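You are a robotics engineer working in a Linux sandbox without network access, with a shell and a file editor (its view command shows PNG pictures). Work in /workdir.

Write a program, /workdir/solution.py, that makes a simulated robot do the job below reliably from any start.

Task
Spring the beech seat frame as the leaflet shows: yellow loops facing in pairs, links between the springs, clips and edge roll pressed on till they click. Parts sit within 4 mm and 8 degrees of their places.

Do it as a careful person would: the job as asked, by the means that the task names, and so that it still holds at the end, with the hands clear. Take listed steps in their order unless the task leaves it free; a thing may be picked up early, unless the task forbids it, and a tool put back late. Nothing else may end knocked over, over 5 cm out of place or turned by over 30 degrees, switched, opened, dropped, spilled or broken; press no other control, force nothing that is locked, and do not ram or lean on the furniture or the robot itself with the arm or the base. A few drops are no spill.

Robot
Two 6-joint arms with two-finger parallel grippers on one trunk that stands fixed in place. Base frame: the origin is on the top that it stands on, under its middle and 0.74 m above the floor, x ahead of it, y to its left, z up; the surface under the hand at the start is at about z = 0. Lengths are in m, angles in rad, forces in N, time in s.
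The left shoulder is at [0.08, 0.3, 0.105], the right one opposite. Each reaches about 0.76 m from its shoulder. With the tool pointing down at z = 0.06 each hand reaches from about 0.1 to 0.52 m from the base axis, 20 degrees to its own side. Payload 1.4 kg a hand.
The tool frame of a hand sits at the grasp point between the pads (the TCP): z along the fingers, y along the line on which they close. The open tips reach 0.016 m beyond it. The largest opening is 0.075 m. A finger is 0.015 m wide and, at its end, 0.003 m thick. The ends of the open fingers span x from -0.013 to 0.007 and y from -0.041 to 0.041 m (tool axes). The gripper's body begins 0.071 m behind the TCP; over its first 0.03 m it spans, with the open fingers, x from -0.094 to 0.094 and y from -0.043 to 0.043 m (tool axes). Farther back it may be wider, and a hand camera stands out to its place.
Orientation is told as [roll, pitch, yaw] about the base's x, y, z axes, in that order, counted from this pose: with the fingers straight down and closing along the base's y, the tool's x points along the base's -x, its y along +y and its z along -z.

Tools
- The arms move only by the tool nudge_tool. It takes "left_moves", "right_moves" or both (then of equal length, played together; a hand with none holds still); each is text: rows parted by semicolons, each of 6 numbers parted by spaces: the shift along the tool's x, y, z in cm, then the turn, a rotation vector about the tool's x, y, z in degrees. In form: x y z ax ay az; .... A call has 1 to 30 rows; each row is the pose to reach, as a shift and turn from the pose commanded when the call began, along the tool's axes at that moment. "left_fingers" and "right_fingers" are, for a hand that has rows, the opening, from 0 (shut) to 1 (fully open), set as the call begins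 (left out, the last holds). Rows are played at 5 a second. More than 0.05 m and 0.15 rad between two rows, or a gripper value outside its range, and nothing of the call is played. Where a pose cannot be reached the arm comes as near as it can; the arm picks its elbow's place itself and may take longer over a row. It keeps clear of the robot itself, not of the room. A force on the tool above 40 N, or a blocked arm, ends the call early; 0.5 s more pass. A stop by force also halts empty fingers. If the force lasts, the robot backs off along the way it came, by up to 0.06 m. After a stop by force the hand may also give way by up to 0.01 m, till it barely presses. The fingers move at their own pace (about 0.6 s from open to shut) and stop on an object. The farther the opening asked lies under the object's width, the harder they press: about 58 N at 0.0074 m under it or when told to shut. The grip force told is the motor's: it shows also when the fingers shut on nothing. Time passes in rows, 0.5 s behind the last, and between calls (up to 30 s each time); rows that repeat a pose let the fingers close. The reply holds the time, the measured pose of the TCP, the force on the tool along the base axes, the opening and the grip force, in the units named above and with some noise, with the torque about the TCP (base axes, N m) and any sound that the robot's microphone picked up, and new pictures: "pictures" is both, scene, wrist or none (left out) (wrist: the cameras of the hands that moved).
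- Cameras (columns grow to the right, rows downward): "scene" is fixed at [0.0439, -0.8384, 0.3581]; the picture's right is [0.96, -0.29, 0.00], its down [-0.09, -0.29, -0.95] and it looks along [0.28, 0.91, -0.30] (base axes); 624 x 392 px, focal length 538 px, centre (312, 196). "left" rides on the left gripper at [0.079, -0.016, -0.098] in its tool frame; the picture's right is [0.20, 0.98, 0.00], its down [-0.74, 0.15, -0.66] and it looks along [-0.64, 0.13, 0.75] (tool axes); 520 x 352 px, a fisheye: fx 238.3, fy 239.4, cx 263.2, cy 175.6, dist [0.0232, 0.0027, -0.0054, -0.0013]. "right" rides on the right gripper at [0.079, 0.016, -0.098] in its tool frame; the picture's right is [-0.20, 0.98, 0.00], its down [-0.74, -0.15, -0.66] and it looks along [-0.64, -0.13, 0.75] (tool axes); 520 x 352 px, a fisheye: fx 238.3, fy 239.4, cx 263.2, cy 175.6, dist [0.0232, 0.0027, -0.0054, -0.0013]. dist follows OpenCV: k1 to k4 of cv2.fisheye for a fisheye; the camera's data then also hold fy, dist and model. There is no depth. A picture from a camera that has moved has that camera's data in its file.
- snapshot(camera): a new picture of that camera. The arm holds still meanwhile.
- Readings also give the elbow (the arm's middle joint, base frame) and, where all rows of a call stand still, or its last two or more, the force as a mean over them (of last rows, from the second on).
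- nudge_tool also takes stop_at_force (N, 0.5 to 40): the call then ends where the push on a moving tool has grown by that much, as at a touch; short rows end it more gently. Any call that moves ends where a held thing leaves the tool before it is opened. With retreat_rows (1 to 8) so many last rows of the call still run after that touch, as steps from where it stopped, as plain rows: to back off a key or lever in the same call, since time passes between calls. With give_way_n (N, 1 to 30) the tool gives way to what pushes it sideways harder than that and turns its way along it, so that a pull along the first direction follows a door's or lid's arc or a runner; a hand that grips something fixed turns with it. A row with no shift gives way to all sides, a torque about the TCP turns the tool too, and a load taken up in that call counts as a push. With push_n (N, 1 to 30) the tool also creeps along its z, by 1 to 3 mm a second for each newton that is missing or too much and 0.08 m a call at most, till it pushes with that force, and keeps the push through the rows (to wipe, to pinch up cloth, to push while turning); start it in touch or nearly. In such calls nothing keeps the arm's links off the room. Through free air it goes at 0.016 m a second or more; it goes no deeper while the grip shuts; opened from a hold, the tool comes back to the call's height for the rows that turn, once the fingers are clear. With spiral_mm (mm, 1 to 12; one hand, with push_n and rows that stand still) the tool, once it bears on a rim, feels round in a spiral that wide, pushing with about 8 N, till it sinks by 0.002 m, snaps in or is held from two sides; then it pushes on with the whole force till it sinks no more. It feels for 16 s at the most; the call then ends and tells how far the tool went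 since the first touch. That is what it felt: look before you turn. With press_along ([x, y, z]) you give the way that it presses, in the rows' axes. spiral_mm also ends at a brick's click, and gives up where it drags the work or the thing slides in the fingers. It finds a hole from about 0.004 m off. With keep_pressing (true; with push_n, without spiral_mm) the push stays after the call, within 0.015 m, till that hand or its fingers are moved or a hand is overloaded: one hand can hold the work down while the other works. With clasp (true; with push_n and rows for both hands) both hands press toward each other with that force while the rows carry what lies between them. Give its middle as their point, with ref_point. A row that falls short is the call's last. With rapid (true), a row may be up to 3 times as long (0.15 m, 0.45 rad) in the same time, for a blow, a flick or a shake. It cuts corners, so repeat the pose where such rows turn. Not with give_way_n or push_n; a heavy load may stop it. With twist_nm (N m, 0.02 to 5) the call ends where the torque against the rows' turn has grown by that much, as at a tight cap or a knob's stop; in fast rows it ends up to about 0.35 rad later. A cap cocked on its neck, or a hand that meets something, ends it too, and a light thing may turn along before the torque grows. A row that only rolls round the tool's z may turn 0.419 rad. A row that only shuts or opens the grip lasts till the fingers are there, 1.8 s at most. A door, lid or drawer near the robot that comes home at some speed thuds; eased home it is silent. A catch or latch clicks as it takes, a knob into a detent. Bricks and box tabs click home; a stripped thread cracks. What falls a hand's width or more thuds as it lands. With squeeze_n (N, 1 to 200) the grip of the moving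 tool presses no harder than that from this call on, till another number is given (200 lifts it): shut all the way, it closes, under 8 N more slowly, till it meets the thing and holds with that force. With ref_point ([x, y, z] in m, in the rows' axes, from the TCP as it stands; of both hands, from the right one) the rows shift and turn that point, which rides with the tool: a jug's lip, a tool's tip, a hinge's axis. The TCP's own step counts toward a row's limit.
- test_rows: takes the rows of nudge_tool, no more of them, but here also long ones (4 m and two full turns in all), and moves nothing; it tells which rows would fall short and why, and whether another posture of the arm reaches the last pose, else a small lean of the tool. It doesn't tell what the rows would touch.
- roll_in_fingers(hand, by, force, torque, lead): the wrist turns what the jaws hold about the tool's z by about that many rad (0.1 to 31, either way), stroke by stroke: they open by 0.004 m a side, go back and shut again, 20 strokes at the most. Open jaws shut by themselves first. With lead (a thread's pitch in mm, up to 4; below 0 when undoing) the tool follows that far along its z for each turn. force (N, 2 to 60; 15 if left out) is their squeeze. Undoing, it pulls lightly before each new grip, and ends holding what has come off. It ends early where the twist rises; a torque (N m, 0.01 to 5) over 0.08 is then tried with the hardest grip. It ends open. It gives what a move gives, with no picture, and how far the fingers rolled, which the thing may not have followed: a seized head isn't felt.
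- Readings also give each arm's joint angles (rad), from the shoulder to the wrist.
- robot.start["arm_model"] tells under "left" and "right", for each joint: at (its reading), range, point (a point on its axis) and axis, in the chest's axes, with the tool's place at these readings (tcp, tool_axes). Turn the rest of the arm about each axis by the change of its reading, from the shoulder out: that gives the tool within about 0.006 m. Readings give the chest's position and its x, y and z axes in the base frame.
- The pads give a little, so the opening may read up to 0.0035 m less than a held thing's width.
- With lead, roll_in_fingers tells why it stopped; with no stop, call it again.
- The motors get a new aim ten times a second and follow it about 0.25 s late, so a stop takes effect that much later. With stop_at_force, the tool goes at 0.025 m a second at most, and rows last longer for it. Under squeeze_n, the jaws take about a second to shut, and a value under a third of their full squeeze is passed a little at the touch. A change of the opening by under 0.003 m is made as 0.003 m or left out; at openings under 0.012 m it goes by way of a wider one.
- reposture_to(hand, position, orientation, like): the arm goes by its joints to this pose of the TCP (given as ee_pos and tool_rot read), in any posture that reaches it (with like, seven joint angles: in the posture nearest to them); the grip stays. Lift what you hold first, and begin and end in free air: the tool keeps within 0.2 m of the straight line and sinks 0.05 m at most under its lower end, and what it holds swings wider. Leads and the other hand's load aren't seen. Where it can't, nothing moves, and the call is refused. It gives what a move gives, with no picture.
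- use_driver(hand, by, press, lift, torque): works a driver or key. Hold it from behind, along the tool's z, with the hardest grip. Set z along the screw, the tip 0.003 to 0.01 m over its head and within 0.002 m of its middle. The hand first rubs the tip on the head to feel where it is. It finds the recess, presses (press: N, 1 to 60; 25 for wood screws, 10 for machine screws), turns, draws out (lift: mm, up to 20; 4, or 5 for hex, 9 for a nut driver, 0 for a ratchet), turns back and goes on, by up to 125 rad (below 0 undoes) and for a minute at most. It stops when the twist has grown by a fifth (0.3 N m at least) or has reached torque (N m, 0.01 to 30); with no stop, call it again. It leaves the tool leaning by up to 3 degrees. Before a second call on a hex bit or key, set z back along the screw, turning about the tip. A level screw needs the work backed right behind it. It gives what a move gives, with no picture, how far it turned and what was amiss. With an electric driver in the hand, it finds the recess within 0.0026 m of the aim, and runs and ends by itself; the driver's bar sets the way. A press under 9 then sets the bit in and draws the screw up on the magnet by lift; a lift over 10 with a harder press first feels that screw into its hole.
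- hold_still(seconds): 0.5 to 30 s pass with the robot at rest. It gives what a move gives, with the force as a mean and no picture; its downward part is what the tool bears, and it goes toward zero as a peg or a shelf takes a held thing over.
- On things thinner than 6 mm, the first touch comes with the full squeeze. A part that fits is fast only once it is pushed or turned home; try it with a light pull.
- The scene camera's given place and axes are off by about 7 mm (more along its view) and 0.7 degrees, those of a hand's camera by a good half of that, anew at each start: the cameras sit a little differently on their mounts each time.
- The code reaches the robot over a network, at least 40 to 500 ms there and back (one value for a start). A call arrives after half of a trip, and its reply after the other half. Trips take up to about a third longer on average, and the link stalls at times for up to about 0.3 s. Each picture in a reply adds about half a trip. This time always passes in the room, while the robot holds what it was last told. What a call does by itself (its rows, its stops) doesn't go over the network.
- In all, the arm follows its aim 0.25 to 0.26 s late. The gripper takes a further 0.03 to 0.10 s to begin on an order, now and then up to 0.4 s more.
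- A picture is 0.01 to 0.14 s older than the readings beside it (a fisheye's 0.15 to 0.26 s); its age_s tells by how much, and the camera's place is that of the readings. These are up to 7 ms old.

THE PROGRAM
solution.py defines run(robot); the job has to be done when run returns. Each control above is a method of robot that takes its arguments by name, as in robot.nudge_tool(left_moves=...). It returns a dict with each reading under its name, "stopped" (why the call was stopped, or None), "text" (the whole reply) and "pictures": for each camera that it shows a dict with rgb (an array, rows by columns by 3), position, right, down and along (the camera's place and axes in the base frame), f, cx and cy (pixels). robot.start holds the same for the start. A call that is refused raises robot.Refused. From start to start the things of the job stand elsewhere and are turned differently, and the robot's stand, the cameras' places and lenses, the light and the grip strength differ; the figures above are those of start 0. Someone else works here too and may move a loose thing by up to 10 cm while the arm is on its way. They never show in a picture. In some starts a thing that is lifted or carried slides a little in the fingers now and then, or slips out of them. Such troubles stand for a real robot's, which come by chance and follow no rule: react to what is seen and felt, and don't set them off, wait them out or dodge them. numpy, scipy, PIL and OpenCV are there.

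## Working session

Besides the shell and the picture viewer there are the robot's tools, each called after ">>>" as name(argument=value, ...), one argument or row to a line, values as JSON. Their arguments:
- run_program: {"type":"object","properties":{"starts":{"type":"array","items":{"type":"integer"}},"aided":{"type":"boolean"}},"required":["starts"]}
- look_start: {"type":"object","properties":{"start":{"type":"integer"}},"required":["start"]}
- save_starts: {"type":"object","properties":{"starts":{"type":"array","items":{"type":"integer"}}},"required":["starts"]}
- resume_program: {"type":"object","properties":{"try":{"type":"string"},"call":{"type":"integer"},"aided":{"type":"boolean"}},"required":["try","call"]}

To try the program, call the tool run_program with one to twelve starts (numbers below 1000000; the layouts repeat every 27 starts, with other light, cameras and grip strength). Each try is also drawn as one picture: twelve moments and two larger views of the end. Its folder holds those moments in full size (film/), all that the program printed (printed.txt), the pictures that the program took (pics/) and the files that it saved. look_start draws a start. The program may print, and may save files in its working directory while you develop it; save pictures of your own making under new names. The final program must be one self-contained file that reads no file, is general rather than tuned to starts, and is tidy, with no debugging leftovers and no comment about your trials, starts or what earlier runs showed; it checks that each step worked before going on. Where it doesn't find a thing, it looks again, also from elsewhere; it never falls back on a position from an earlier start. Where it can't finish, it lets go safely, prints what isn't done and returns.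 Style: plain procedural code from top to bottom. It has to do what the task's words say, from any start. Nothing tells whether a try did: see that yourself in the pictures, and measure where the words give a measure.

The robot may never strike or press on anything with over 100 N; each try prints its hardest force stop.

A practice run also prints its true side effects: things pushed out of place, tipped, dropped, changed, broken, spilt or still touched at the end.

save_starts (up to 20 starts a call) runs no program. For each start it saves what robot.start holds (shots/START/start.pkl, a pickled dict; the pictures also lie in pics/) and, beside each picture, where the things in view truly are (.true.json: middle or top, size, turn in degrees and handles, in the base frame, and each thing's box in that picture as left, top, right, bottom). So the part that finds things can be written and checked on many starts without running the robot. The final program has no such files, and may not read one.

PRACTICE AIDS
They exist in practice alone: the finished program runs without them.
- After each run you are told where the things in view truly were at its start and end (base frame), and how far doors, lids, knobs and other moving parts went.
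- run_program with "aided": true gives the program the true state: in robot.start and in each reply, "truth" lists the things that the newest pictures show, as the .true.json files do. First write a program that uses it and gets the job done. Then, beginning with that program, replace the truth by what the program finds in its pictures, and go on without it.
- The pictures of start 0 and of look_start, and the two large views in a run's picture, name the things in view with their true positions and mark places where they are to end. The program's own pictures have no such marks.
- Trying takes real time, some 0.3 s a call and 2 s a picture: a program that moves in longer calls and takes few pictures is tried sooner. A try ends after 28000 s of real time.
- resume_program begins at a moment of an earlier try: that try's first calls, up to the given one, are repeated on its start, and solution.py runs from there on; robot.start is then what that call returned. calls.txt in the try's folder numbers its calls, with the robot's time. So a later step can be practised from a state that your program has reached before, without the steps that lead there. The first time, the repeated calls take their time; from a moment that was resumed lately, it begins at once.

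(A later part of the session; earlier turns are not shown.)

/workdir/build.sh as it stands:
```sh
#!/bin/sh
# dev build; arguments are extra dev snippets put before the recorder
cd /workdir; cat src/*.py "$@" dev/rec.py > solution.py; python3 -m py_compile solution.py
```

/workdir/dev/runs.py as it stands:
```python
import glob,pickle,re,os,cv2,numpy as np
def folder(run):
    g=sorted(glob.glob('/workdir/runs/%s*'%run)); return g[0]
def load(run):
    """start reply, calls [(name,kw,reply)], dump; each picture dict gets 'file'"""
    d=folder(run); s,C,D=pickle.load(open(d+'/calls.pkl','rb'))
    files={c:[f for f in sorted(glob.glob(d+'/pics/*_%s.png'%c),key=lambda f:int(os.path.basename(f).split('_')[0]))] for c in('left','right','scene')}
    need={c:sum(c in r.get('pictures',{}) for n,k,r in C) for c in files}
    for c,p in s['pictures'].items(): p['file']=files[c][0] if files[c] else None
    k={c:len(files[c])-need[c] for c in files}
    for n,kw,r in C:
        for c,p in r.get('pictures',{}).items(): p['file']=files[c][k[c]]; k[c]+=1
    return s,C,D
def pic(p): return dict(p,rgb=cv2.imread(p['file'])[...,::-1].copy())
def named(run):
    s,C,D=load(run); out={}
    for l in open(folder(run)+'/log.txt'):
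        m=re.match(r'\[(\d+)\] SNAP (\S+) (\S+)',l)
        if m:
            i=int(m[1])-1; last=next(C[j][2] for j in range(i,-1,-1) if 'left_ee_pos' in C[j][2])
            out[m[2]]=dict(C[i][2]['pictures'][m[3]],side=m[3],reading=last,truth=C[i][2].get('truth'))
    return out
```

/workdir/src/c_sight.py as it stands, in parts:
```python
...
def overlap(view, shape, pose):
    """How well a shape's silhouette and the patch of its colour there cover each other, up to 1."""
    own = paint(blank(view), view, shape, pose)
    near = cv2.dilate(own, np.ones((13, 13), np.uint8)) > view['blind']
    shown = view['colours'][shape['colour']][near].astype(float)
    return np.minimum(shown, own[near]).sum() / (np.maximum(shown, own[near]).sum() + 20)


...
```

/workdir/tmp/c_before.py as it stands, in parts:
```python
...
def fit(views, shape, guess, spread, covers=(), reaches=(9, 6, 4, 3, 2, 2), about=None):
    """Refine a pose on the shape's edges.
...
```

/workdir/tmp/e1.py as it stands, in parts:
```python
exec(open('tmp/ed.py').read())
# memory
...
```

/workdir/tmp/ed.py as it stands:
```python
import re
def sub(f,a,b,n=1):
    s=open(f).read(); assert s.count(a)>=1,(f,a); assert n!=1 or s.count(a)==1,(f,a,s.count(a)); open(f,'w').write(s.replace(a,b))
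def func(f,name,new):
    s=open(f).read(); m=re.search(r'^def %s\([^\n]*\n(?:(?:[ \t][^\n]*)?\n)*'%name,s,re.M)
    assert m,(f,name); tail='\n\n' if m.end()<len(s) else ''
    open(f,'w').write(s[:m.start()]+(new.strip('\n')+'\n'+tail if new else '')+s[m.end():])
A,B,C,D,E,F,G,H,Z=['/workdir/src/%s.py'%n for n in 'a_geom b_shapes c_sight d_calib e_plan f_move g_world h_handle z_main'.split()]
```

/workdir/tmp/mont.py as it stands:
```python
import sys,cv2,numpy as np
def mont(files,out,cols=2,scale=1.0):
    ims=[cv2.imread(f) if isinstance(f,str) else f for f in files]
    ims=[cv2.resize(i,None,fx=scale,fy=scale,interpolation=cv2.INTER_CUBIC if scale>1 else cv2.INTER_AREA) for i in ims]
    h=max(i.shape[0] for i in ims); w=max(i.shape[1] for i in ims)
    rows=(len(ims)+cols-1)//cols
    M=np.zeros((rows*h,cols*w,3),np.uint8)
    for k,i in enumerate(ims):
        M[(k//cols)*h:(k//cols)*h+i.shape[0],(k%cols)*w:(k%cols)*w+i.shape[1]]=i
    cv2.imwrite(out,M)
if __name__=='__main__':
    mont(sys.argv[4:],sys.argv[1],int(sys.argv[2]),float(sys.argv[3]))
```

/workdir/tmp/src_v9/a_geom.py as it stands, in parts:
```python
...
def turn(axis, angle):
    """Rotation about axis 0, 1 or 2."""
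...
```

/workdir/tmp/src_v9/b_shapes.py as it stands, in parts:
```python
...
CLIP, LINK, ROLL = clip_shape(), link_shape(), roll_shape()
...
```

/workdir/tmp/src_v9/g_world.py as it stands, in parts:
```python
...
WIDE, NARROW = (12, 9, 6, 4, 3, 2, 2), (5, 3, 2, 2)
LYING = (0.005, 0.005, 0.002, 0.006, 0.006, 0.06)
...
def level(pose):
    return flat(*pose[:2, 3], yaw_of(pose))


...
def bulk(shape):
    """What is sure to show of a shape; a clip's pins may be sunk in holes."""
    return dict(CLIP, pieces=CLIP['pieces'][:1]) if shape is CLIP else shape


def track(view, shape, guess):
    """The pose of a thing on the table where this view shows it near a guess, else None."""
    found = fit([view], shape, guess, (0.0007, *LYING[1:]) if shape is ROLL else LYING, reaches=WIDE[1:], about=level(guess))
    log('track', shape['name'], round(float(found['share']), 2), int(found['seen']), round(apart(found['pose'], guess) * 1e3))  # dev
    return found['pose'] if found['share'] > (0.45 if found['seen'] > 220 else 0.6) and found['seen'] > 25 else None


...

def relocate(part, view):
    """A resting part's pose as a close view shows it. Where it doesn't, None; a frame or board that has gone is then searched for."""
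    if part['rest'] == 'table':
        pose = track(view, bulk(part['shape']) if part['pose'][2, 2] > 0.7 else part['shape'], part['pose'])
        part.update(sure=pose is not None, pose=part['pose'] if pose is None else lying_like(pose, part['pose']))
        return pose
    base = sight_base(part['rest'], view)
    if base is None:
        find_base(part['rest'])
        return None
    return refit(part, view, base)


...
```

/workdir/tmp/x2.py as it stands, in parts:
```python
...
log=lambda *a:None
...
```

```bash
cd /workdir && cat src/c_sight.py src/d_calib.py
```

```text
# ---------------------------------------------------------------- pictures

def ramp(value, low, high):
    return np.clip((value - low) / (high - low), 0, 1)


def colour_classes(rgb):
    """How much each pixel is of each material, judged against the green of the table. Beech may be overexposed."""
    smooth = cv2.GaussianBlur(rgb, (0, 0), 0.7)
    logs, burnt = np.log(smooth + 4), ramp(smooth[..., 0], 230, 250)
    hue = np.dstack([logs[..., 0] - logs[..., 1], logs[..., 2] - logs[..., 1], logs[..., 1]])
    green, usable = np.array([-0.19, -0.17, 4.7]), hue[(hue[..., 2] > 3.6) & (burnt == 0)]
    table = usable[(usable[:, :2].sum(1) < -0.2) & (usable[:, :2].max(1) < 0.06)]
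    for spread in (0.1, 0.06, 0):
        if len(table) > 500:
            green = np.median(table, axis=0)
        table = usable[length(usable[:, :2] - green[:2]) < spread]
    red, blue, light = np.moveaxis(hue - green, -1, 0).astype(np.float32)
    lit = ramp(light, -1.5, -1.1)
    table = ramp(np.hypot(red, blue), 0.2, 0.08) * lit * (1 - burnt)
    lemon = -blue - 1.2 * red
    yellow = ramp(lemon, -0.2, 0.0) * ramp(red, 0.05, 0.2) * ramp(light + 2.5 * np.maximum(lemon, 0), -0.3, 0.0)
    scarlet = ramp(red + 0.5 * blue, 0.45, 0.75)
    sky = ramp(blue - red, 0.03, 0.18) * ramp(blue, 0.08, 0.2) * lit
    steel = cv2.GaussianBlur(np.where(yellow > 0.5, 0.3, np.maximum(blue, -0.2) - 0.16 * light), (0, 0), 0.8)
    streak = cv2.morphologyEx(steel, cv2.MORPH_TOPHAT, cv2.getStructuringElement(cv2.MORPH_ELLIPSE, (15, 15)))
    white = ramp(red - blue + 0.15 * light, 0.42, 0.17) * ramp(red + blue, 0.1, 0.22) * (1 - sky) * ramp(light, -1.1, -0.7)
    wood = np.maximum(ramp(red - blue, 0.15, 0.4) * (1 - yellow) * lit, burnt * ramp(blue, 0.14, 0.04)) * (1 - scarlet)
    return dict(table=table, yellow=yellow, red=scarlet, blue=sky, dark=ramp(light, -0.05, -0.5), wood=wood, white=white,
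                wire=ramp(streak, 0.02, 0.08) * ramp(light - 2 * yellow, 0.3, 0), streak=cv2.GaussianBlur(streak, (0, 0), 1),
                hole=ramp(light, 0.2, -0.5))


def camera_pose(picture):
    pose = shift(*picture['position'])
    u, _, vt = np.linalg.svd(np.array([picture['right'], picture['down'], picture['along']]).T)
    pose[:3, :3] = u @ vt
    return pose


def make_view(picture, camera):
    colours = {name: share.astype(np.float16) for name, share in colour_classes(picture['rgb'].astype(np.float32)).items()}
    return dict(camera=camera, rgb=picture['rgb'], colours=colours, dist=np.array(picture['dist']),
                focal=np.array([picture['f'], picture['fy']]), centre=np.array([picture['cx'], picture['cy']]))


def project(view, points):
    local = (points - view['camera'][:3, 3]) @ view['camera'][:3, :3]
    radius = np.maximum(np.hypot(local[..., 0], local[..., 1]), 1e-9)
    angle = np.arctan2(radius, local[..., 2])
    square = np.minimum(angle, 1.25) ** 2
    bent = angle * (1 + square * np.polyval(view['dist'][::-1], square))
    return local[..., :2] * (bent / radius)[..., None] * view['focal'] + view['centre']


def sample(image, pixels):
    pixels = pixels.astype(np.float32)
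    return cv2.remap(image.astype(np.float32), pixels[..., 0], pixels[..., 1], cv2.INTER_LINEAR)


# ---------------------------------------------------------------- outlines

def rim(view, corners, spacing=2.5):
    """Points along the silhouette of a convex piece, and their tangents."""
    rays = unit(corners - view['camera'][:3, 3])
    ahead = unit(rays.mean(0))
    across = unit(np.cross(view['camera'][:3, 1], ahead))
    plane = np.c_[rays @ across, rays @ np.cross(ahead, across)] / np.maximum(rays @ ahead, 0.01)[:, None]
    order = cv2.convexHull(plane.astype(np.float32), returnPoints=False)[:, 0]
    order = np.r_[order, order[0]]
    arc = np.r_[0, np.cumsum(length(np.diff(rays[order], axis=0)))]
    count = max(8, int(arc[-1] * view['focal'][0] / spacing))
    stops = (np.arange(count) + 0.5) * arc[-1] / count
    leg = np.searchsorted(arc, stops) - 1
    tangents = corners[order[leg + 1]] - corners[order[leg]]
    share = (stops - arc[leg]) / (arc[leg + 1] - arc[leg])
    return corners[order[leg]] + tangents * share[:, None], unit(tangents)


def paint(mask, view, shape, pose):
    """Mark the pixels that a shape covers."""
    for corners in shape.get('pieces', ()):
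        loop = project(view, rim(view, apply(pose, corners), 2.0)[0])
        cv2.fillPoly(mask, [np.round(loop * 16).astype(np.int32)], 1, shift=4)
    if 'line' in shape:
        line = apply(pose, shape['line'])
        thick = int(2 * WIRE * view['focal'][0] / length(line - view['camera'][:3, 3]).min() + 1)
        cv2.polylines(mask, [np.round(project(view, line) * 16).astype(np.int32)], False, 1, min(thick, 30), shift=4)
    return mask


def blank(view):
    return np.zeros(view['rgb'].shape[:2], np.uint8)


def blind_spot(view, tool, width):
    """Pixels outside the lens's circle or taken up by the hand."""
    rows, columns = np.indices(view['rgb'].shape[:2])
    mask = (np.hypot(columns - view['centre'][0], rows - view['centre'][1]) > 1.07 * view['focal'][0]).astype(np.uint8)
    return paint(paint(mask, view, GRIPPER_BODY, tool), view, finger_shape(width), tool)


def clear_pixels(view, covers=()):
    """Where neither the lens's rim, the hand, nor one of the given things is in the way."""
    mask = view['blind'].copy()
    for shape, pose in covers:
        paint(mask, view, shape, pose)
    return 1 - cv2.dilate(mask, np.ones((5, 5), np.uint8))


def edge_model(view, shape, pose, clear, reach):
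    """Visible edge points of a shape: place, pixel, outward normal and material. Holes are left out while the search is wide."""
    groups = []
    if 'line' in shape:
        line = apply(pose, shape['line'])
        groups.append(((line, unit(np.gradient(line, axis=0))), 'streak'))
    groups += [(rim(view, apply(pose, corners)), shape['colour']) for corners in shape.get('pieces', ())]
    groups += [(rim(view, apply(pose, corners), 1.8), colour) for corners, colour in shape.get('details', ())
               if colour != 'hole' or reach <= 4]
    points = np.concatenate([edge[0] for edge, _ in groups])
    tangents = np.concatenate([edge[1] for edge, _ in groups])
    colours = np.concatenate([[colour] * len(edge[0]) for edge, colour in groups])
    pixels = project(view, points)
    along = unit(project(view, points + 1e-5 * tangents) - pixels)
    normals = np.c_[along[:, 1], -along[:, 0]]
    keep = sample(clear, pixels[None])[0] > 0.9
    if len(shape.get('pieces', ())) > 1:
        own = paint(blank(view), view, shape, pose)
        keep &= (sample(own, (pixels + 1.7 * normals)[None])[0] < 0.3) | (colours != shape['colour'])
    return points[keep], pixels[keep], normals[keep], colours[keep]


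def find_edges(view, pixels, normals, colours, reach, clear):
    """Offset along each normal to where the material ends, or to the middle of a wire, and how plain that is."""
    steps = np.arange(-reach - 2, reach + 2.1, 0.5)
    probes = pixels[:, None] + normals[:, None] * steps[:, None]
    profile = sample(view['rgb'], probes)
    material = np.zeros(probes.shape[:2], np.float32)
    for colour in set(colours):
        material[colours == colour] = sample(view['colours'][colour], probes[colours == colour])
    slope = length(profile[:, 5:-3] - profile[:, 3:-5])
    drop = np.clip(material[:, :-8] - material[:, 8:], 0, 1)
    wire = colours == 'streak'
    slope[wire], drop[wire] = 200 * material[wire, 4:-4], ramp(material[wire, 4:-4], 0.03, 0.12)
    drop *= sample(clear, probes)[:, 4:-4]
    steps = steps[4:-4]
    peaks = (slope[:, 1:-1] >= slope[:, :-2]) & (slope[:, 1:-1] >= slope[:, 2:])
    plain = (np.minimum(slope / 15, 1) * drop)[:, 1:-1] * peaks
    best = np.argmax(plain * np.sqrt(slope[:, 1:-1]) / (1 + (steps[1:-1] / reach) ** 2), axis=1)
    rows = np.arange(len(best))
    before, at, after = (slope[rows, best + k] for k in range(3))
    offset = steps[best + 1] + 0.25 * np.clip((after - before) / np.maximum(2 * at - before - after, 1e-3), -1, 1)
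    return offset, ramp(plain[rows, best], 0.12, 0.4)


def fit(views, shape, guess, spread, covers=(), reaches=(9, 6, 4, 3, 2, 2), about=None):
    """Refine a pose on the shape's edges.

    spread holds the guess's uncertainty (three shifts, three turns) in the axes of the pose 'about'.
    Returns the pose, how many edge points were expected and seen, their ratio, and the covariance in those axes.
    """
    about = guess if about is None else about
    local, spread = inv(about) @ guess, np.array(spread)
    clears = [clear_pixels(view, covers) for view in views]
    nudges = [from_vector(1e-5 * row) for row in np.eye(6)]
    change = np.zeros(6)
    for reach in reaches:
        base = about @ from_vector(change)
        slopes, offsets, weights = [], [], []
        for view, clear in zip(views, clears):
            points, pixels, normals, colours = edge_model(view, shape, base @ local, clear, reach)
            if len(points) < 3:
                continue
            offset, weight = find_edges(view, pixels, normals, colours, reach, clear)
            moved = np.array([project(view, apply(base @ nudge @ inv(base), points)) for nudge in nudges])
            slopes.append(np.einsum('knd,nd->nk', moved - pixels, normals) / 1e-5 * spread)
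            offsets.append(offset)
            weights.append(weight)
        if not slopes:
            return dict(pose=guess, expected=0, seen=0, share=0.0, covariance=np.diag(spread ** 2))
        slopes, offsets, weights = (np.concatenate(x) for x in (slopes, offsets, weights))
        step = np.zeros(6)
        for scale in np.geomspace(reach / 1.5, reach / 5, 4):
            weight = weights / (1 + ((offsets - slopes @ step) / scale) ** 2) / max(1.0, reach / 3) ** 2
            information = slopes.T * weight @ slopes + np.eye(6)
            step = np.linalg.solve(information, slopes.T * weight @ offsets - change / spread)
        change = to_vector(from_vector(change) @ from_vector(step * spread))
    seen = np.sum((np.abs(offsets - slopes @ step) < 1.0) & (weights > 0.3))
    return dict(pose=about @ from_vector(change) @ local, expected=len(offsets), seen=seen, share=seen / len(offsets),
                covariance=np.linalg.inv(information) * np.outer(spread, spread))


# ---------------------------------------------------------------- searching

CELL, MAP_CORNER = 0.003, np.array([-0.1, -0.81])
MAP_POINTS = MAP_CORNER + CELL * np.stack(np.meshgrid(np.arange(300), np.arange(540)), axis=-1)
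RANDOM = np.random.default_rng(0)


def evidence(view, colour):
    """1 where a colour shows, -1 where another does, 0 where the picture tells nothing."""
    return (2 * view['colours'][colour].astype(np.float32) - 1) * (1 - view['blind'])


def overhead(view, colour, height):
    """The evidence for a colour on a level plane, as a map."""
    return sample(evidence(view, colour), project(view, np.dstack([MAP_POINTS, np.full(MAP_POINTS.shape[:2], height)])))


def patches(view, colour, height, area):
    """Middles of the patches of a colour on a level plane that are larger than an area."""
    _, _, stats, middles = cv2.connectedComponentsWithStats((overhead(view, colour, height) > 0).astype(np.uint8))
    return MAP_CORNER + CELL * middles[1:][stats[1:, cv2.CC_STAT_AREA] * CELL ** 2 > area]


def spots(view, shape):
    return patches(view, shape['key'][0], shape['key'][1][2], shape['area'])


def overlap(view, shape, pose):
    """How well a shape's silhouette and the patch of its colour there cover each other, up to 1."""
    own = paint(blank(view), view, shape, pose)
    near = cv2.dilate(own, np.ones((13, 13), np.uint8)) > view['blind']
    shown = view['colours'][shape['colour']][near].astype(float)
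    return np.minimum(shown, own[near]).sum() / (np.maximum(shown, own[near]).sum() + 20)


def best_match(view, shape, spot):
    """The level pose near a spot that agrees best with a shape's marks, and its score up to 1."""
    images = {colour: cv2.GaussianBlur(evidence(view, colour), (0, 0), 0.7) for colour in shape['marks']}
    key, scatter = np.array(shape['key'][1]) * (1, 1, 0), np.array([shape['scatter'], shape['scatter'], 0.2])
    tries = np.c_[spot + scatter[:2] * RANDOM.normal(size=(1500, 2)), RANDOM.uniform(-np.pi, np.pi, 1500)]
    for shrink in (0.5, 0.25, 0.12, 0.06, 0.03):
        heading, scores = np.exp(1j * tries[:, 2:]), 0
        for colour, marks in shape['marks'].items():
            places = (marks - key)[:, :2] @ (1, 1j) * heading + tries[:, :1] + 1j * tries[:, 1:2]
            points = np.dstack([places.real, places.imag, np.broadcast_to(marks[:, 2], places.shape)])
            scores = scores + sample(images[colour], project(view, points)).mean(1) / len(images)
        best = tries[np.argsort(-scores)[:25]]
        tries = np.r_[best, np.repeat(best, 20, axis=0) + shrink * scatter * RANDOM.normal(size=(500, 3))]
    return flat(*best[0]) @ shift(*-key), scores.max()


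# ---------------------------------------------------------------- where the hands truly are

# One Kalman filter holds, for each arm, six joint offsets and the errors of its base and its tool,
# and then the frame's x, y and yaw.
ARM_ERRORS = {'left': slice(0, 18), 'right': slice(18, 36)}
ARM_SPREAD = [0.04] * 6 + [0.012] * 3 + [0.02] * 3 + [0.001] * 3 + [0.005] * 3
BELIEF = dict(mean=np.zeros(39), covariance=np.diag(np.square(ARM_SPREAD * 2 + [1.0] * 3)))
ARMS = {side: dict(sag=np.zeros(6)) for side in SIDES}


def arm_errors(side, mean):
    errors = mean[ARM_ERRORS[side]]
    return errors[:6], shift(*BASE[side]) @ from_vector(errors[6:12]) @ shift(*-BASE[side]), from_vector(errors[12:])


def true_tool(side, q, mean=None):
    """Pose of the TCP at these joint readings."""
    offsets, base, tool = arm_errors(side, BELIEF['mean'] if mean is None else mean)
    return base @ forward(side, q + offsets) @ tool


def joints_for(side, tools):
    """Joint readings at which the TCP truly has these poses."""
    offsets, base, tool = arm_errors(side, BELIEF['mean'])
    return inverse(side, inv(base) @ tools @ inv(tool)) - offsets


def joint_range(side):
    """The readings between which the joints can move."""
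    offsets = BELIEF['mean'][ARM_ERRORS[side]][:6]
    return JOINT_LOW + np.maximum(-offsets - 0.035, 0), JOINT_HIGH - np.maximum(offsets - 0.035, 0)


def margin(side, tools):
    """How far the arm stays from its joint stops and from a stretched elbow at these poses (rad)."""
    q, (low, high) = joints_for(side, tools), joint_range(side)
    return np.minimum(np.minimum(q - low, high - q).min(-1), q[..., 2] - ELBOW_BEND - 0.2)


def frame_pose():
    return flat(*BELIEF['mean'][-3:])


def doubt_frame(metres, radians):
    BELIEF['covariance'][-3:, -3:] += np.diag(np.square([metres, metres, radians]))


def doubt_arm(side):
    BELIEF['covariance'][ARM_ERRORS[side], ARM_ERRORS[side]] += np.diag(np.square(ARM_SPREAD)) * 0.01


def aim(view):
    """Give a view its camera's pose by the present belief."""
    view['tool'] = true_tool(view['side'], view['q'])
    view['camera'] = view['tool'] @ ARMS[view['side']]['mount']
    return view


def learn(view, found):
    """Update the belief from a fit of the frame about the camera; False where it doesn't agree."""
    side, seen = view['side'], inv(view['camera']) @ found['pose']
    noise = found['covariance'] + np.diag(np.square([0.0005] * 3 + [0.002] * 3))
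    prior, covariance = BELIEF['mean'], BELIEF['covariance']
    mean = prior
    for _ in range(3):
        misses = np.array([to_vector(seen @ inv(flat(*m[-3:])) @ true_tool(side, view['q'], m) @ ARMS[side]['mount'])
                           for m in np.r_[[mean], mean + 1e-5 * np.eye(39)]])
        slopes = (misses[1:] - misses[0]).T / 1e-5
        surprise, weights = slopes @ (mean - prior) - misses[0], np.linalg.inv(slopes @ covariance @ slopes.T + noise)
        gain = covariance @ slopes.T @ weights
        mean = prior + gain @ surprise
    log('learn', side, 'chi %.1f' % (surprise @ weights @ surprise), 'share %.2f' % found['share'], found['seen'])  # dev
    if surprise @ weights @ surprise > 45:
        return False
    BELIEF.update(mean=mean, covariance=covariance - gain @ slopes @ covariance)
    return True
```

```bash
cd /workdir && cat src/e_plan.py src/f_move.py
```

```text
# ---------------------------------------------------------------- choosing arm and grasp

HOVER, TIGHT, NEVER = 0.035, 0.008, 100.0
HAND = np.r_[border(0.096, 0.045, -0.068), border(0.104, 0.045, -0.1), border(0.04, 0.077, -0.06) - (0.032, 0, 0)]
TRUNK = [ring(0, 0, 0.6, 0.06)] + [piece + BASE[side] * (1, 1, 0) for side in SIDES for piece in
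                                   (box(-0.04, 0.04, -0.102, 0.102, 0, 0.055), ring(0, 0, 0.17, 0.056), ring(0, 0, 0.6, 0.045))]


def opening_for(width, spare=0.014):
    return min(width + spare, 0.075)


def finger_points(width):
    """Points on the outer edges of both fingers."""
    levels = np.array([0.0158, 0.012, 0.006, 0, -0.01, -0.018, -0.025, -0.033, -0.04, -0.05])
    front, _, outer, back, heel = (np.interp(-levels, -FINGER[:, 0], column) for column in FINGER.T[1:])
    return np.concatenate([np.c_[x, side * (width / 2 + y), levels] for side in (-1, 1) for x, y in ((front, outer), (back, heel))])


def grasps_of(shape):
    """The ways to hold a part: the tool's pose on it, the width held, and a penalty."""
    grasps, own = [], relief([(shape, shift(0.4))])
    for place, width, penalty in shape['grips']:
        for half in (0, np.pi):
            for lean in np.radians(np.arange(-40, 46, 5)):
                tool = place @ turn(2, half) @ turn(1, -lean) @ TOOL_DOWN @ shift(0.001, 0, -0.009)
                tool[2, 3] += shape['tips'] - apply(tool, finger_points(width))[:, 2].min()
                if (clearance(own, shift(0.4) @ tool, HAND) > -0.005
                        and clearance(own, shift(0.4) @ tool, finger_points(opening_for(width) + 0.004)) > 0):
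                    grasps.append(dict(tool=tool, width=width, penalty=penalty + (lean / 0.6) ** 2))
    return grasps


def to_cells(points):
    return (points[..., :2] - MAP_CORNER) / CELL


def solids(shape):
    return shape['pieces'] if 'pieces' in shape else [shape['line'][k:k + 5] + WIRE * UP for k in range(0, 196, 4)]


def footprint(shape, spare):
    """Points that cover the underside of a shape and a little more."""
    corners = np.concatenate(solids(shape))
    size, lowest = np.abs(corners[:, :2]).max(0) + spare, corners[:, 2].min()
    return np.concatenate([border(*size * scale, lowest, 60) for scale in (1, 0.6, 0.2)])


def relief(placed):
    """Height map of these shapes at their poses and of the robot's trunk."""
    heights = np.zeros(MAP_POINTS.shape[:2], np.float32)
    pieces = [apply(pose, corners) for shape, pose in placed for corners in solids(shape)]
    for corners in sorted(pieces + TRUNK, key=lambda corners: corners[:, 2].max()):
        cv2.fillConvexPoly(heights, cv2.convexHull(np.round(to_cells(corners)).astype(np.int32)), corners[:, 2].max())
    return cv2.dilate(heights, np.ones((3, 3), np.uint8))


def height_under(heights, points):
    cells = np.clip(np.round(to_cells(points)).astype(int), 0, np.array(heights.shape[::-1]) - 1)
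    return heights[cells[..., 1], cells[..., 0]]


def clearance(heights, poses, points):
    """For each pose, the least height of its points over a map."""
    points = points @ poses[..., :3, :3].swapaxes(-1, -2) + poses[..., None, :3, 3]
    return (points[..., 2] - height_under(heights, points)).min(-1)


def effort(poses, grasps, heights):
    """How awkward each grasp is at each of a part's poses, as an array by arm, pose and grasp."""
    costs = np.zeros((2, len(poses), len(grasps)))
    for k, grasp in enumerate(grasps):
        tools = np.array(poses) @ grasp['tool']
        hand = np.r_[HAND, finger_points(opening_for(grasp['width']))]
        body, fingers = clearance(heights, tools, HAND), clearance(heights, tools, finger_points(opening_for(grasp['width'], TIGHT)))
        costs[:, :, k] = (grasp['penalty'] + NEVER * (np.minimum(body, fingers) < 0.001) + ramp(body, 0.012, 0)
                          + 4 * (clearance(heights, tools, hand) < 0.001)
                          + 3 * ramp(clearance(WORLD['unknown'], tools, hand), 0, -0.03))
        for arm, side in enumerate(SIDES):
            spare = np.minimum(margin(side, tools), margin(side, shift(z=HOVER) @ tools) + 0.03)
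            costs[arm, :, k] += NEVER * (spare < 0.07) + ramp(spare, 0.3, 0.07)
    return costs


def alike(shape, pose):
    """The poses in which a part looks the same."""
    return [pose @ turn(2, yaw) for yaw in np.arange(0, 6, shape['period'])]


def free_places(shape, heights):
    """Poses on the bare table where a part could be set down."""
    poses = np.array([flat(*place) for place in RANDOM.uniform((0.1, -0.7, -np.pi), (0.55, 0.7, np.pi), (4000, 3))])
    return poses[clearance(np.maximum(heights, WORLD['unknown']), poses, footprint(shape, 0.02) * (1, 1, 0)) >= 0][:400]


# ---------------------------------------------------------------- moving

SESSION = dict(clicks=0)
SHAKE = np.array([5, 13, -10, 8, 8, 7]) * 1e-3  # how far friction holds each joint behind its aim
FADE = (2, 1.7, 1.4, 1.2, 1, 0.8, 0.6, 0)
STIFFNESS = np.array([80, 80, 80, 10, 10, 10])
CARRY = 0.125


def read_pose(reply, side):
    pose = shift(*reply[side + '_ee_pos'])
    pose[:3, :3] = Rotation.from_euler('xyz', reply[side + '_tool_rot']).as_matrix()
    return pose @ TOOL_DOWN


def listen(reply):
    """Keep count of the parts that have been heard to snap in and not to pop out again."""
    sounds = str(reply.get('heard', ''))
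    SESSION['clicks'] += sounds.count('snap') - sounds.count('pop')
    return reply


def note(reply):
    SESSION['reply'] = listen(reply)
    for side, arm in ARMS.items():
        arm.update(q=inverse(side, read_pose(reply, side)), width=reply[side + '_grip_width'])
    return reply


def tool_now(side):
    return true_tool(side, ARMS[side]['q'])


def anchor(side):
    """Order the present posture outright, so that the arm's aim is known again."""
    pose = forward(side, ARMS[side]['q']) @ TOOL_DOWN
    try:
        reply = SESSION['robot'].reposture_to(hand=side, position=list(pose[:3, 3]), like=SESSION['reply'][side + '_joint angles'],
                                              orientation=list(Rotation.from_matrix(pose[:3, :3]).as_euler('xyz')))
    except SESSION['robot'].Refused:
        return
    ARMS[side].update(command=ARMS[side]['q'], adrift=False)
    note(reply)


def rows_needed(poses, step):
    steps = np.array([to_vector(inv(a) @ b) for a, b in zip(poses, poses[1:])])
    return max(1, int(np.ceil(len(steps) * max(length(steps[:, :3]).max(), length(steps[:, 3:]).max() / 3) / step)))


def play(side, commands, opening=None, **options):
    """Send joint aims as rows; False where the robot cut the move short."""
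    arm, rows = ARMS[side], []
    for before, after in zip([arm['command'], *commands], commands):
        count = rows_needed([forward(side, q) for q in np.linspace(before, after, 3)], 0.047)
        rows += list(np.linspace(before, after, count + 1)[1:])
    if opening is not None:
        options[side + '_fingers'] = opening / 0.075
    for part in np.array_split(rows, (len(rows) + 29) // 30):
        start = inv(forward(side, arm['command']))
        moves = [to_vector(start @ forward(side, q)) * np.repeat([100, 180 / np.pi], 3) for q in part]
        options[side + '_moves'] = '; '.join(' '.join(f'{number:.4f}' for number in move) for move in moves)
        try:
            reply = note(SESSION['robot'].nudge_tool(**options))
        except SESSION['robot'].Refused:
            return False
        arm['command'] = part[-1]
        if reply['stopped'] or 'out of reach' in reply['text']:
            arm.update(command=arm['q'], adrift=True)
            return False
    return True


def follow(side, path, shaken, fade=FADE, **options):
    """Run through postures. The aims of the last ones swing to and fro, and then ever less, which frees the joints from friction."""
    sizes = np.r_[np.zeros(len(path) - shaken), np.full(shaken, 2), fade]
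    swings = np.outer(sizes * (-1.0) ** np.arange(len(sizes), 0, -1), SHAKE)
    aims = np.array([*path, *[path[-1]] * len(fade)]) - ARMS[side]['sag'] + swings
    return play(side, np.clip(aims, JOINT_LOW, JOINT_HIGH), **options)


def straight(side, start, goal, step):
    """Postures along a straight line."""
    change, count = to_vector(inv(start) @ goal), rows_needed([start, goal], step)
    return list(joints_for(side, np.array([start @ from_vector(change * (k + 1) / count) for k in range(count)])))


def slide(side, *goals, step=0.004, **options):
    """Move the tool exactly along straight lines."""
    path = [q for start, goal in zip([tool_now(side), *goals], goals) for q in straight(side, start, goal, step)]
    return follow(side, path, len(path), **options)


def lift(side, height=HOVER):
    return slide(side, shift(z=height) @ tool_now(side), step=0.007, fade=(0,))


def learn_sag(side, goal):
    """Take part of the miss at a pose in free air for the arm's sag."""
    ARMS[side]['sag'] = np.clip(ARMS[side]['sag'] + 0.35 * (ARMS[side]['q'] - joints_for(side, goal)), -0.008, 0.008)


def to_polar(side, pose):
    """Heading, radius and height about the arm's base, then the tool's roll, pitch and yaw from that heading."""
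    x, y = pose[:2, 3] - BASE[side][:2]
    roll, pitch, yaw = Rotation.from_matrix((pose @ TOOL_DOWN)[:3, :3]).as_euler('xyz')
    return np.array([np.arctan2(y, x), np.hypot(x, y), pose[2, 3], roll, pitch, wrap(yaw - np.arctan2(y, x))])


def from_polar(side, polar):
    heading, radius, height, roll, pitch, yaw = polar
    return flat(*BASE[side][:2], heading) @ flat(radius, 0, yaw, height) @ turn(1, pitch) @ turn(0, roll) @ TOOL_DOWN


def posture_near(side, polar, bend):
    """Joint readings for a polar pose, drawn in as far as it takes to keep the elbow bent."""
    for less in np.arange(0, 0.3, 0.005):
        q = joints_for(side, from_polar(side, polar - less * np.eye(6)[1]))
        if q[2] > ELBOW_BEND + bend:
            break
    low, high = joint_range(side)
    return np.clip(q, low + 0.03, high - 0.03)


def swing(side, ends, height, radii):
    """Postures between two polar poses, leg by leg: rise, draw in, swing round, reach out and come down."""
    high = [np.r_[end[:2], max(end[2], height), end[3:]] for end in ends]
    drawn = [np.r_[end[0], np.clip(end[1], *radii), end[2:]] for end in high] * int(length((ends[0] - ends[1])[[0, 5]]) > 0.15)
    corners = [(polar, 0.22) for polar in (ends[0], high[0], high[1], ends[1])]
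    corners[2:2] = [(polar, 0.6) for polar in drawn]
    legs = []
    for before, after in zip(corners, corners[1:]):
        count = rows_needed([from_polar(side, polar) for polar in np.linspace(before[0], after[0], 5)], 0.04 if legs else 0.025)
        steps = [np.linspace(*pair, count + 1)[1:] for pair in zip(before, after)]
        legs.append([posture_near(side, polar, bend) for polar, bend in zip(*steps)])
    return legs


def clearest_swing(side, goal):
    """The plainest way to a pose on which the hand and its load keep clear of everything."""
    held = held_by(side)
    heights = np.maximum(heights_without(held), WORLD['unknown'])
    points = np.r_[HAND, finger_points(0.05), apply(held['pose'], footprint(held['shape'], 0.012)) if held else HAND]
    ends, ways = [to_polar(side, tool_now(side)), to_polar(side, goal)], []
    for height in (CARRY, CARRY + 0.06, CARRY + 0.13):
        for radii in ((0.22, 0.33), (0.4, 0.46), (0.18, 0.2)):
            legs = swing(side, ends, height, radii)
            room = clearance(heights, np.array([true_tool(side, q) for leg in legs[1:-1] for q in leg]), points)
            ways.append((np.sum(ramp(room, 0.025, -0.03) - 3 * np.minimum(room, 0)) + 0.2 * len(ways), legs))
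            if room.min() > 0.025:
                log('swing', len(ways)) if len(ways) > 1 else None  # dev
                return legs
    log('swing tight', np.round([way[0] for way in ways], 1))  # dev
    return min(ways, key=lambda way: way[0])[1]


def travel(side, goal, exact=False, **options):
    """Go to a pose over the top of everything; False where the robot cut the move short."""
    legs = clearest_swing(side, goal)
    if ARMS[side]['adrift']:
        if not follow(side, legs.pop(0), 0, (0,)):
            return False
        anchor(side)
    return follow(side, [q for leg in legs for q in leg], 0, FADE if exact else (0,), **options)


def set_fingers(side, opening):
    """Move the fingers while the arm's aim stays as it is."""
    command = ARMS[side]['command']
    if not play(side, [command] * 5, opening) and not SESSION['reply']['stopped']:
        ARMS[side]['command'] = command


def park(side):
    if to_polar(side, tool_now(side))[0] * MIRROR[side] > -0.8:
        travel(side, from_polar(side, (-MIRROR[side], 0.22, 0.16, 0, 0, 0)))


def take_turn(side):
    """Get the other arm out of this one's way."""
    park(SIDES[1 - SIDES.index(side)])


def pushing(side, q, point):
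    """How far the joints' aims must lead for the hand to push down on a point with one newton."""
    wrench = np.r_[-UP, np.cross(point - true_tool(side, q)[:3, 3], -UP)]
    return jacobian(side, q).T @ wrench / STIFFNESS


def look(side):
    picture, arm = listen(SESSION['robot'].snapshot(camera=side))['pictures'][side], ARMS[side]
    arm['q'] = inverse(side, camera_pose(picture) @ inv(arm['nominal']))
    view = aim(dict(make_view(picture, None), side=side, q=arm['q']))
    view['blind'] = blind_spot(view, view['tool'], arm['width'])
    return view
```

```bash
cd /workdir && cat src/h_handle.py; cat tmp/y1.py; cat tmp/fakeall.sh
```

```text
# ---------------------------------------------------------------- handling one part

PAD = shift(0, 0, 0.009)
OVER_ALL = 0.064
FEELERS = (0, 0, 0, 0, 0.002, -0.002, 0.0045, -0.0045, 0.007, -0.007)
PRESSES = (22, 29, 35, 41)


def holds(side, grasp):
    return -0.0045 < ARMS[side]['width'] - grasp['width'] < 0.002


def check_hold(part, view, sunk=False):
    """Bring the held part's pose in the hand up to date, also where it has slid. A clip's pins don't show once they have sunk."""
    shape, tool = bulk(part['shape']) if sunk else part['shape'], view['tool']
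    tilt, guess = 0.05 if shape is SPRING else 0.008, tool @ part['gripped']
    firm = fit([view], shape, guess, (0.0015, 0.0005, 0.0007, tilt, 0.02, 0.008), reaches=NARROW, about=tool @ PAD)
    slid = fit([view], shape, guess, (0.004, 0.0007, 0.004, 2 * tilt, 0.1, 0.015), reaches=(16, *WIDE), about=tool @ PAD)
    log('held', *[(round(float(f['share']), 2), int(f['seen']), (to_vector(inv(tool @ PAD) @ f['pose'] @ inv(part['gripped']) @ PAD) * 1e3).round(1).tolist()) for f in (firm, slid)][:1 + (slid['share'] > firm['share'] + 0.1)])  # dev
    if slid['share'] > max(firm['share'] + 0.2, 0.55) and slid['seen'] > firm['seen'] + 14:
        log('SLID')  # dev
        part['pose'] = part['gripped'] = inv(tool) @ slid['pose']
    elif firm['share'] > 0.4:
        part['pose'] = inv(tool) @ firm['pose']


def let_go(side, grasp):
    set_fingers(side, opening_for(grasp['width'], 0.009))
    lift(side)
    ARMS[side]['adrift'] = True


def grip(part, side, grasp, skew=0.0):
    """Shut the fingers on a part, which turns square between them where they come askew; False where it isn't to be had that way."""
    planned, approach, width = where(part), turn(2, skew) @ grasp['tool'], grasp['width'] + 0.025 * abs(skew)
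    roomy = clearance(heights_without(part), planned @ approach, finger_points(opening_for(width))) > 0.001
    hover, opening = shift(z=HOVER) @ planned @ approach, opening_for(width) if roomy else opening_for(width, TIGHT)
    if not travel(side, hover, True, opening=opening):
        return False
    learn_sag(side, hover)
    pose = relocate(part, look(side))
    if pose is None or apart(pose, planned) > 0.012 or abs(wrap(yaw_of(pose) - yaw_of(planned))) > 0.2:
        return False
    arrived = slide(side, shift(z=0.02) @ pose @ approach, pose @ approach, step=0.005)
    off = to_vector(inv(PAD) @ inv(tool_now(side)) @ pose @ approach @ PAD)
    if not arrived or length(off[:3]) > 0.006:
        log('BLOCKED', (off * 1e3).round(1))  # dev
        lift(side)
        return False
    set_fingers(side, 0)
    log('GRIP', part['shape']['name'], side, 'off', (off * 1e3).round(1), 'width', ARMS[side]['width'])  # dev
    if not holds(side, grasp):
        set_fingers(side, opening)
        lift(side)
        return False
    gripped = PAD @ from_vector(off * (1, 0, 1, 0, 1, 0)) @ inv(PAD) @ inv(grasp['tool'])
    part.update(rest=side, pose=gripped, gripped=gripped)
    return True


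def misfit(shape, pose, target):
    """How far the part's ends stand from their places: sideways, and in height."""
    points = np.concatenate(solids(shape))
    ends = points[np.r_[points[:, :2].argmin(0), points[:, :2].argmax(0)]] * 0.7
    gaps = apply(pose, ends) - apply(target, ends)
    return length(gaps[:, :2]).max(), np.abs(gaps[:, 2]).max()


def in_seat(part, seat, slack=0.003):
    return min(max(misfit(part['shape'], part['pose'], pose)) for pose in alike(part['shape'], seat)) < slack


def centre(part, goal, lead):
    """Bring a held part, which has some play in its seat, to the middle of it by aiming off by the miss."""
    side = part['rest']
    for _ in range(4):
        miss = (goal - where(part))[:3, 3]
        log('CENTRE', (miss * 1e3).round(1))  # dev
        if length(miss[:2]) < 0.0011 and miss[2] > -0.0012:
            break
        lead = np.clip(lead + 0.7 * miss[:2], -0.005, 0.005)
        if not slide(side, shift(*lead, -0.0005) @ goal @ inv(part['pose']), step=0.003):
            return False
    return True


def insert(part, grasp, rest, seat):
    """Lower the held part into a seat on the frame or the board. Where it catches on the rim, aim off by the miss and feel for it."""
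    shape, side = part['shape'], part['rest']
    entry, lowest = shape['entry'], np.concatenate(solids(shape))[:, 2].min()
    feelers, hovering = list(FEELERS if shape is ROLL else FEELERS[:6]), None
    for _ in range(len(feelers) + 4):
        target = base_pose(rest) @ seat
        if hovering is None or apart(target, hovering) > 0.015:
            hovering, aimed, lead = target, None, np.zeros(2)
            hover = shift(z=OVER_ALL - target[2, 3] - lowest) @ target @ inv(part['pose'])
            if effort([target], [grasp], heights_without(part))[SIDES.index(side)].min() > NEVER or not travel(side, hover, True):
                return False
            learn_sag(side, hover)
        if not holds(side, grasp):
            return False
        view = look(side)
        base = sight_base(rest, view)
        if base is None:
            hovering = None
            if not find_base(rest):
                return False
            take_turn(side)
            continue
        target = base @ seat
        check_hold(part, view, where(part)[2, 3] < target[2, 3] + entry - 0.002)
        depth = target[2, 3] + entry - where(part)[2, 3]
        log('ALIGN depth %.1f' % (depth * 1e3), (to_vector(inv(target) @ where(part)) * 1e3).round(1), (lead * 1e3).round(1))  # dev
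        if aimed is not None:
            goal = min((target, aimed @ target), key=lambda pose: misfit(shape, where(part), pose)[0])
            if depth > min(0.004, 0.62 * entry) and misfit(shape, where(part), goal)[0] < 0.0035:
                return slide(side, goal @ inv(part['pose']), step=0.003) if shape['clicks'] else centre(part, target, lead)
            lead = np.clip(lead + 0.6 * (aimed @ target - where(part))[:2, 3], -0.004, 0.004)
        if not feelers:
            break
        if apart(target, hovering) <= 0.015:
            aimed = shift(*feelers.pop(0) * unit(view['tool'][:3, 0] * (1, 1, 0)))
            goal = shift(*lead) @ aimed @ target @ inv(part['pose'])
            rise = [shift(z=depth + 0.004) @ tool_now(side)] * int(depth > -0.003)
            slide(side, *rise, shift(z=entry + 0.004) @ goal, shift(z=max(entry - 0.008, -0.001)) @ goal, step=0.003)
    lift(side)
    return False


def press(side, clicks):
    """Push the held part straight down, ever harder until more than so many clicks have been heard, then ease off."""
    arm, force = ARMS[side], 0
    start, lead = arm['command'], pushing(side, arm['q'], (tool_now(side) @ PAD)[:3, 3])
    for harder in PRESSES:
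        if SESSION['clicks'] > clicks:
            break
        if not play(side, start + np.outer([*np.arange(harder, force, -4)[::-1], harder, harder], lead)):
            return anchor(side)
        log('PRESS', harder, SESSION['reply'].get(side + '_mean force'), 'z', round(tool_now(side)[2, 3] * 1e3, 1))  # dev
        force = harder
    play(side, np.linspace(arm['command'], arm['q'] - arm['sag'] + 2.5 * lead, 4)[1:])
    log('EASED', SESSION['reply'].get(side + '_force'), 'z', round(tool_now(side)[2, 3] * 1e3, 1))  # dev


def release(part, grasp, rest):
    """Leave the held part on the frame, the board or the table."""
    side = part['rest']
    part.update(rest=rest, pose=inv(base_pose(rest)) @ where(part))
    let_go(side, grasp)
    if rest == 'frame':
        doubt_frame(0.0007, 0.004)


def lay_down(part, grasp, place):
    side = part['rest']
    if not travel(side, shift(z=0.04) @ place @ inv(part['pose'])) or not holds(side, grasp):
        return False
    check_hold(part, look(side))
    slide(side, shift(z=-0.002) @ place @ inv(part['pose']), step=0.005)
    if holds(side, grasp):
        release(part, grasp, 'table')
        part.update(pose=level(part['pose']), sure=True)
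    return part['rest'] == 'table'
exec(open('/workdir/dev/env.py').read())
import re
log=lambda *a:None
def shares(v,pose):
    out=[]
    for lying in LINK['lies']:
        best=None
        for flip in ((0,np.pi) if lying is LINK['lies'][1] else (0,)):
            f=fit([v],lying,level(pose)@turn(2,flip),LYING,reaches=WIDE[1:]); s=(f['share']+overlap(v,lying,f['pose']))/2
            if best is None or s>best[0]: best=(s,f['share'])
        out.append(best)
    return np.array(out)
for run in sys.argv[1:]:
    t=open(runs.folder(run)+'/log.txt').read()
    for c,sh in re.findall(r'\[(\d+)\] track link (\S+)',t):
        if float(sh)<0.45: continue
        v=at(run,int(c)); p=min(loose(LINK),key=lambda p:apart(p['pose'],v['tool']))
        S=shares(v,p['pose']); print(run,c,sh,S[:,0],S[:,1],'%.2f'%(S[1:,0].max()-S[0,0]),flush=True)
    _R.clear()
#!/bin/sh
cd /workdir; echo "$@" | tr ' ' '\n' | OMP_NUM_THREADS=1 xargs -P2 -I{} sh -c 'python3 dev/fake.py {} 2>&1 | tr "\n" "|" | cut -c1-250; echo " $(grep -E -o "DRAW|STUCK|SEARCH [a-z]*|AGAIN|FAILED|SKEW|REOPENED|NOT HOME" /tmp/fake/{}/log.txt | sort | uniq -c | tr -s " " | tr "\n" ",")"' | paste - - 
```

```bash
cd /workdir && cat dev/env.py | head -60; ls runs | awk -F_ '{print $1}' | sort | uniq -c | tr -s ' ' | tr '\n' ';'; echo; for r in $(ls runs | grep -E '^(023|024|025|027|028|029|033|037|038)'); do f=$(find runs/$r -name log.txt | head -1); [ -n "$f" ] && grep -H -E "LOST|SLID" $f | cut -c1-140; done
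```

```text
import sys,glob,pickle,os,time
sys.path.insert(0,'/workdir/dev'); sys.path.insert(0,'/workdir/tmp')
for _f in sorted(glob.glob('/workdir/src/*.py')): exec(compile(open(_f).read(),_f,'exec'))
from mont import mont
import runs
np.set_printoptions(precision=2,suppress=True,linewidth=200)
def read_pose(r,side):
    pose=shift(*r[side+'_ee_pos']); pose[:3,:3]=Rotation.from_euler('xyz',r[side+'_tool_rot']).as_matrix(); return pose@TOOL_DOWN
def old(run):
    out={}
    for n,c,r,l in pickle.load(open(f'/workdir/runs/{run}/log.pkl','rb')):
        if c!='both': out[n]=dict(r['pictures'][c],side=c,reading=l,truth=r.get('truth'))
    return out
def draw(view,items,crop=(0,0,520,352),s=2,edges=True,gamma=1):
    im=(view['rgb'][crop[1]:crop[3],crop[0]:crop[2],::-1]/255)**gamma*255
    im=cv2.resize(im.astype(np.uint8),None,fx=s,fy=s,interpolation=cv2.INTER_CUBIC)
    for it in items:
        shape,pose=it[:2]; clear=clear_pixels(view,it[2] if len(it)>2 else ())
        P,px,n,c=edge_model(view,shape,pose,clear,True)
        if len(P)<3: continue
        o,w=find_edges(view,px,n,c,2,clear)
        for p,oo,ww in zip(px,o,w):
            u,v=np.round((p-crop[:2]+.5)*s-.5).astype(int)
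            col=(0,255,0) if ww>0.3 and abs(oo)<0.5 else (0,255,255) if ww>0.3 and abs(oo)<1 else (255,0,255) if ww>0.3 else (0,0,255)
            if 0<=u<im.shape[1]-1 and 0<=v<im.shape[0]-1: im[v:v+1+(s>1.4),u:u+1+(s>1.4)]=col
    return im
def mount_of(p,width=0.075):
    M=inv(read_pose(p['reading'],p['side']))@camera_pose(p); v=make_view(p,M); v['blind']=blank(v); v['blind'][245:]=1
    X=fit([v],finger_shape(width),np.eye(4),[.004]*3+[.004]*3,reaches=(16,12,9,6,4,3,2,2),about=M)['pose']; return inv(X)@M
def start_pic(st,h): return dict(st['pictures'][h],side=h,reading=st)
def tview(p,M,T=None):
    T=read_pose(p['reading'],p['side']) if T is None else T
    v=make_view(p,T@M); v['tool']=T; v['blind']=blind_spot(v,T,p['reading'][p['side']+'_grip_width']); return v
def shapefit(make,x,items,sig,reaches=(4,3,2,2,2,2),spread=[.004]*3+[.05]*3):
    """items: [view,pose,covers]; x in mm"""
    from scipy.spatial import cKDTree
    x=np.array(x,float); n=len(x)
    def res(v,X,x,E):
        P,px,nn,c=edge_model(v,make(x*1e-3),X,np.ones((352,520),np.uint8),True); i=cKDTree(px).query(E)[1]; return ((E-px[i])*nn[i]).sum(1)
    for reach in reaches:
        N=n+6*len(items); H=np.eye(N)*1e-9; g=np.zeros(N); R=[]
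        for k,(v,X,cov) in enumerate(items):
            cl=clear_pixels(v,cov); P,px,nn,c=edge_model(v,make(x*1e-3),X,cl,True); o,w=find_edges(v,px,nn,c,reach,cl); E=(px+nn*o[:,None])[w>0.4]
            sl=slice(n+6*k,n+6*k+6); H[sl,sl]+=np.diag(1/np.array(spread)**2)
            if len(E)<10: continue
            r=res(v,X,x,E); J=np.zeros((len(r),N)); R.append(r)
            for j in range(n): d=np.eye(n)[j]*0.3; J[:,j]=(res(v,X,x+d,E)-res(v,X,x-d,E))/0.6
            for j in range(6): d=np.eye(6)[j]*(3e-4 if j<3 else 5e-3); J[:,n+6*k+j]=(res(v,X@from_vector(d),x,E)-res(v,X@from_vector(-d),x,E))/2/d[j]
            w=1/(1+(r/(reach/4))**2); H+=J.T*w@J; g-=J.T*w@r
        H[:n,:n]+=np.diag(1/np.array(sig,float)**2); d=np.linalg.solve(H,g); x=x+d[:n]
        for k,it in enumerate(items): it[1]=it[1]@from_vector(d[n+6*k:n+6*k+6])
    print('fit',x,'+-',np.sqrt(np.diag(np.linalg.inv(H))[:n]),'res',np.median(np.abs(np.concatenate(R)))); return x
def recentre(v,X,mid,colour,rad=45):
    c=project(v,apply(X,np.array(mid))); yy,xx=np.indices((352,520))
    for _ in range(4):
        m=(v['colours'][colour]>0.6)&(np.hypot(xx-c[0],yy-c[1])<rad)&(v['blind']==0); c=np.array([xx[m].mean(),yy[m].mean()])
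    import cam
    d=v['camera'][:3,:3]@cam.ray_c(dict(f=v['focal'][0],fy=v['focal'][1],cx=v['centre'][0],cy=v['centre'][1],dist=v['dist']),c)
    p=apply(X,np.array(mid)); e=v['camera'][:3,3]; return shift(*(e+d*length(p-e)-p))@X

 1 002; 1 004; 3 005; 1 006; 1 007; 2 008; 6 009; 1 010; 5 011; 5 012; 1 013; 1 014; 1 015; 1 016; 1 017; 4 018; 4 019; 4 020; 3 021; 1 022; 12 023; 12 024; 12 025; 1 026; 12 027; 12 028; 12 029; 4 030; 8 031; 8 032; 12 033; 1 034; 1 035; 1 036; 12 037; 12 038;
runs/024_start16/log.txt:[80] SLID
runs/024_start31/log.txt:[140] SLID
runs/025_start30/log.txt:[93] LOST spring [0.2144 0.4999 0.0386] 0.0031
runs/025_start40/log.txt:[444] LOST edge roll [ 0.3565 -0.0811  0.0983] 0.0
runs/029_start65/log.txt:[154] LOST clip [0.4325 0.0507 0.0768] 0.0
```

```bash
cd /workdir && cp -r src tmp/src_v10
cat > tmp/e12a.py <<'E'
exec(open('tmp/ed.py').read())
sub(G,'''def relocate(part, view):
    """A resting part's pose as a close view shows it. Where it doesn't, None; a frame or board that has gone is then searched for."""
    if part['rest'] == 'table':
        pose = track(view, bulk(part['shape']) if part['pose'][2, 2] > 0.7 else part['shape'], part['pose'])
''','''def has_tumbled(view, shape, pose):
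    """Whether what is taken for an upright link at this pose looks more like one on its side or its back."""
    fits = [(lying, fit([view], lying, level(pose) @ turn(2, yaw), LYING, reaches=WIDE[1:]))
            for lying in shape['lies'] for yaw in (0, np.pi)]
    scores = [found['share'] + overlap(view, lying, found['pose']) for lying, found in fits]
    log('tumbled? %.2f' % (max(scores[2:]) - max(scores[:2])))  # dev
    return max(scores[2:]) > max(scores[:2]) + 0.08


def relocate(part, view):
    """A resting part's pose as a close view shows it. Where it doesn't, None; a frame or board that has gone is then searched for."""
    if part['rest'] == 'table':
        pose = track(view, bulk(part['shape']) if part['pose'][2, 2] > 0.7 else part['shape'], part['pose'])
        if pose is not None and part['shape'] is LINK and not part['fallen'] and has_tumbled(view, LINK, pose):
            part['fallen'], pose = True, None
''')
E
python3 tmp/e12a.py; ./build.sh; sh tmp/fakeall.sh 1 6 20 7; ls shots | wc -l; ls shots/5000 shots/5000/pics
```

```text
layout 1 in place 17 of 17; picks 21 calls 393 pics 95 sim 917 s, cpu 68 s|	 
layout 6 in place 17 of 17; picks 20 calls 401 pics 98 sim 940 s, cpu 70 s|	  1 DRAW,
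layout 7 in place 17 of 17; picks 20 calls 384 pics 93 sim 907 s, cpu 61 s|	 
layout 20 in place 17 of 17; picks 19 calls 383 pics 92 sim 924 s, cpu 63 s|	 
50
shots/5000:
pics
start.pkl

shots/5000/pics:
000_left.json
000_left.png
000_left.true.json
000_right.json
000_right.png
000_right.true.json
000_scene.json
000_scene.png
000_scene.true.json
```

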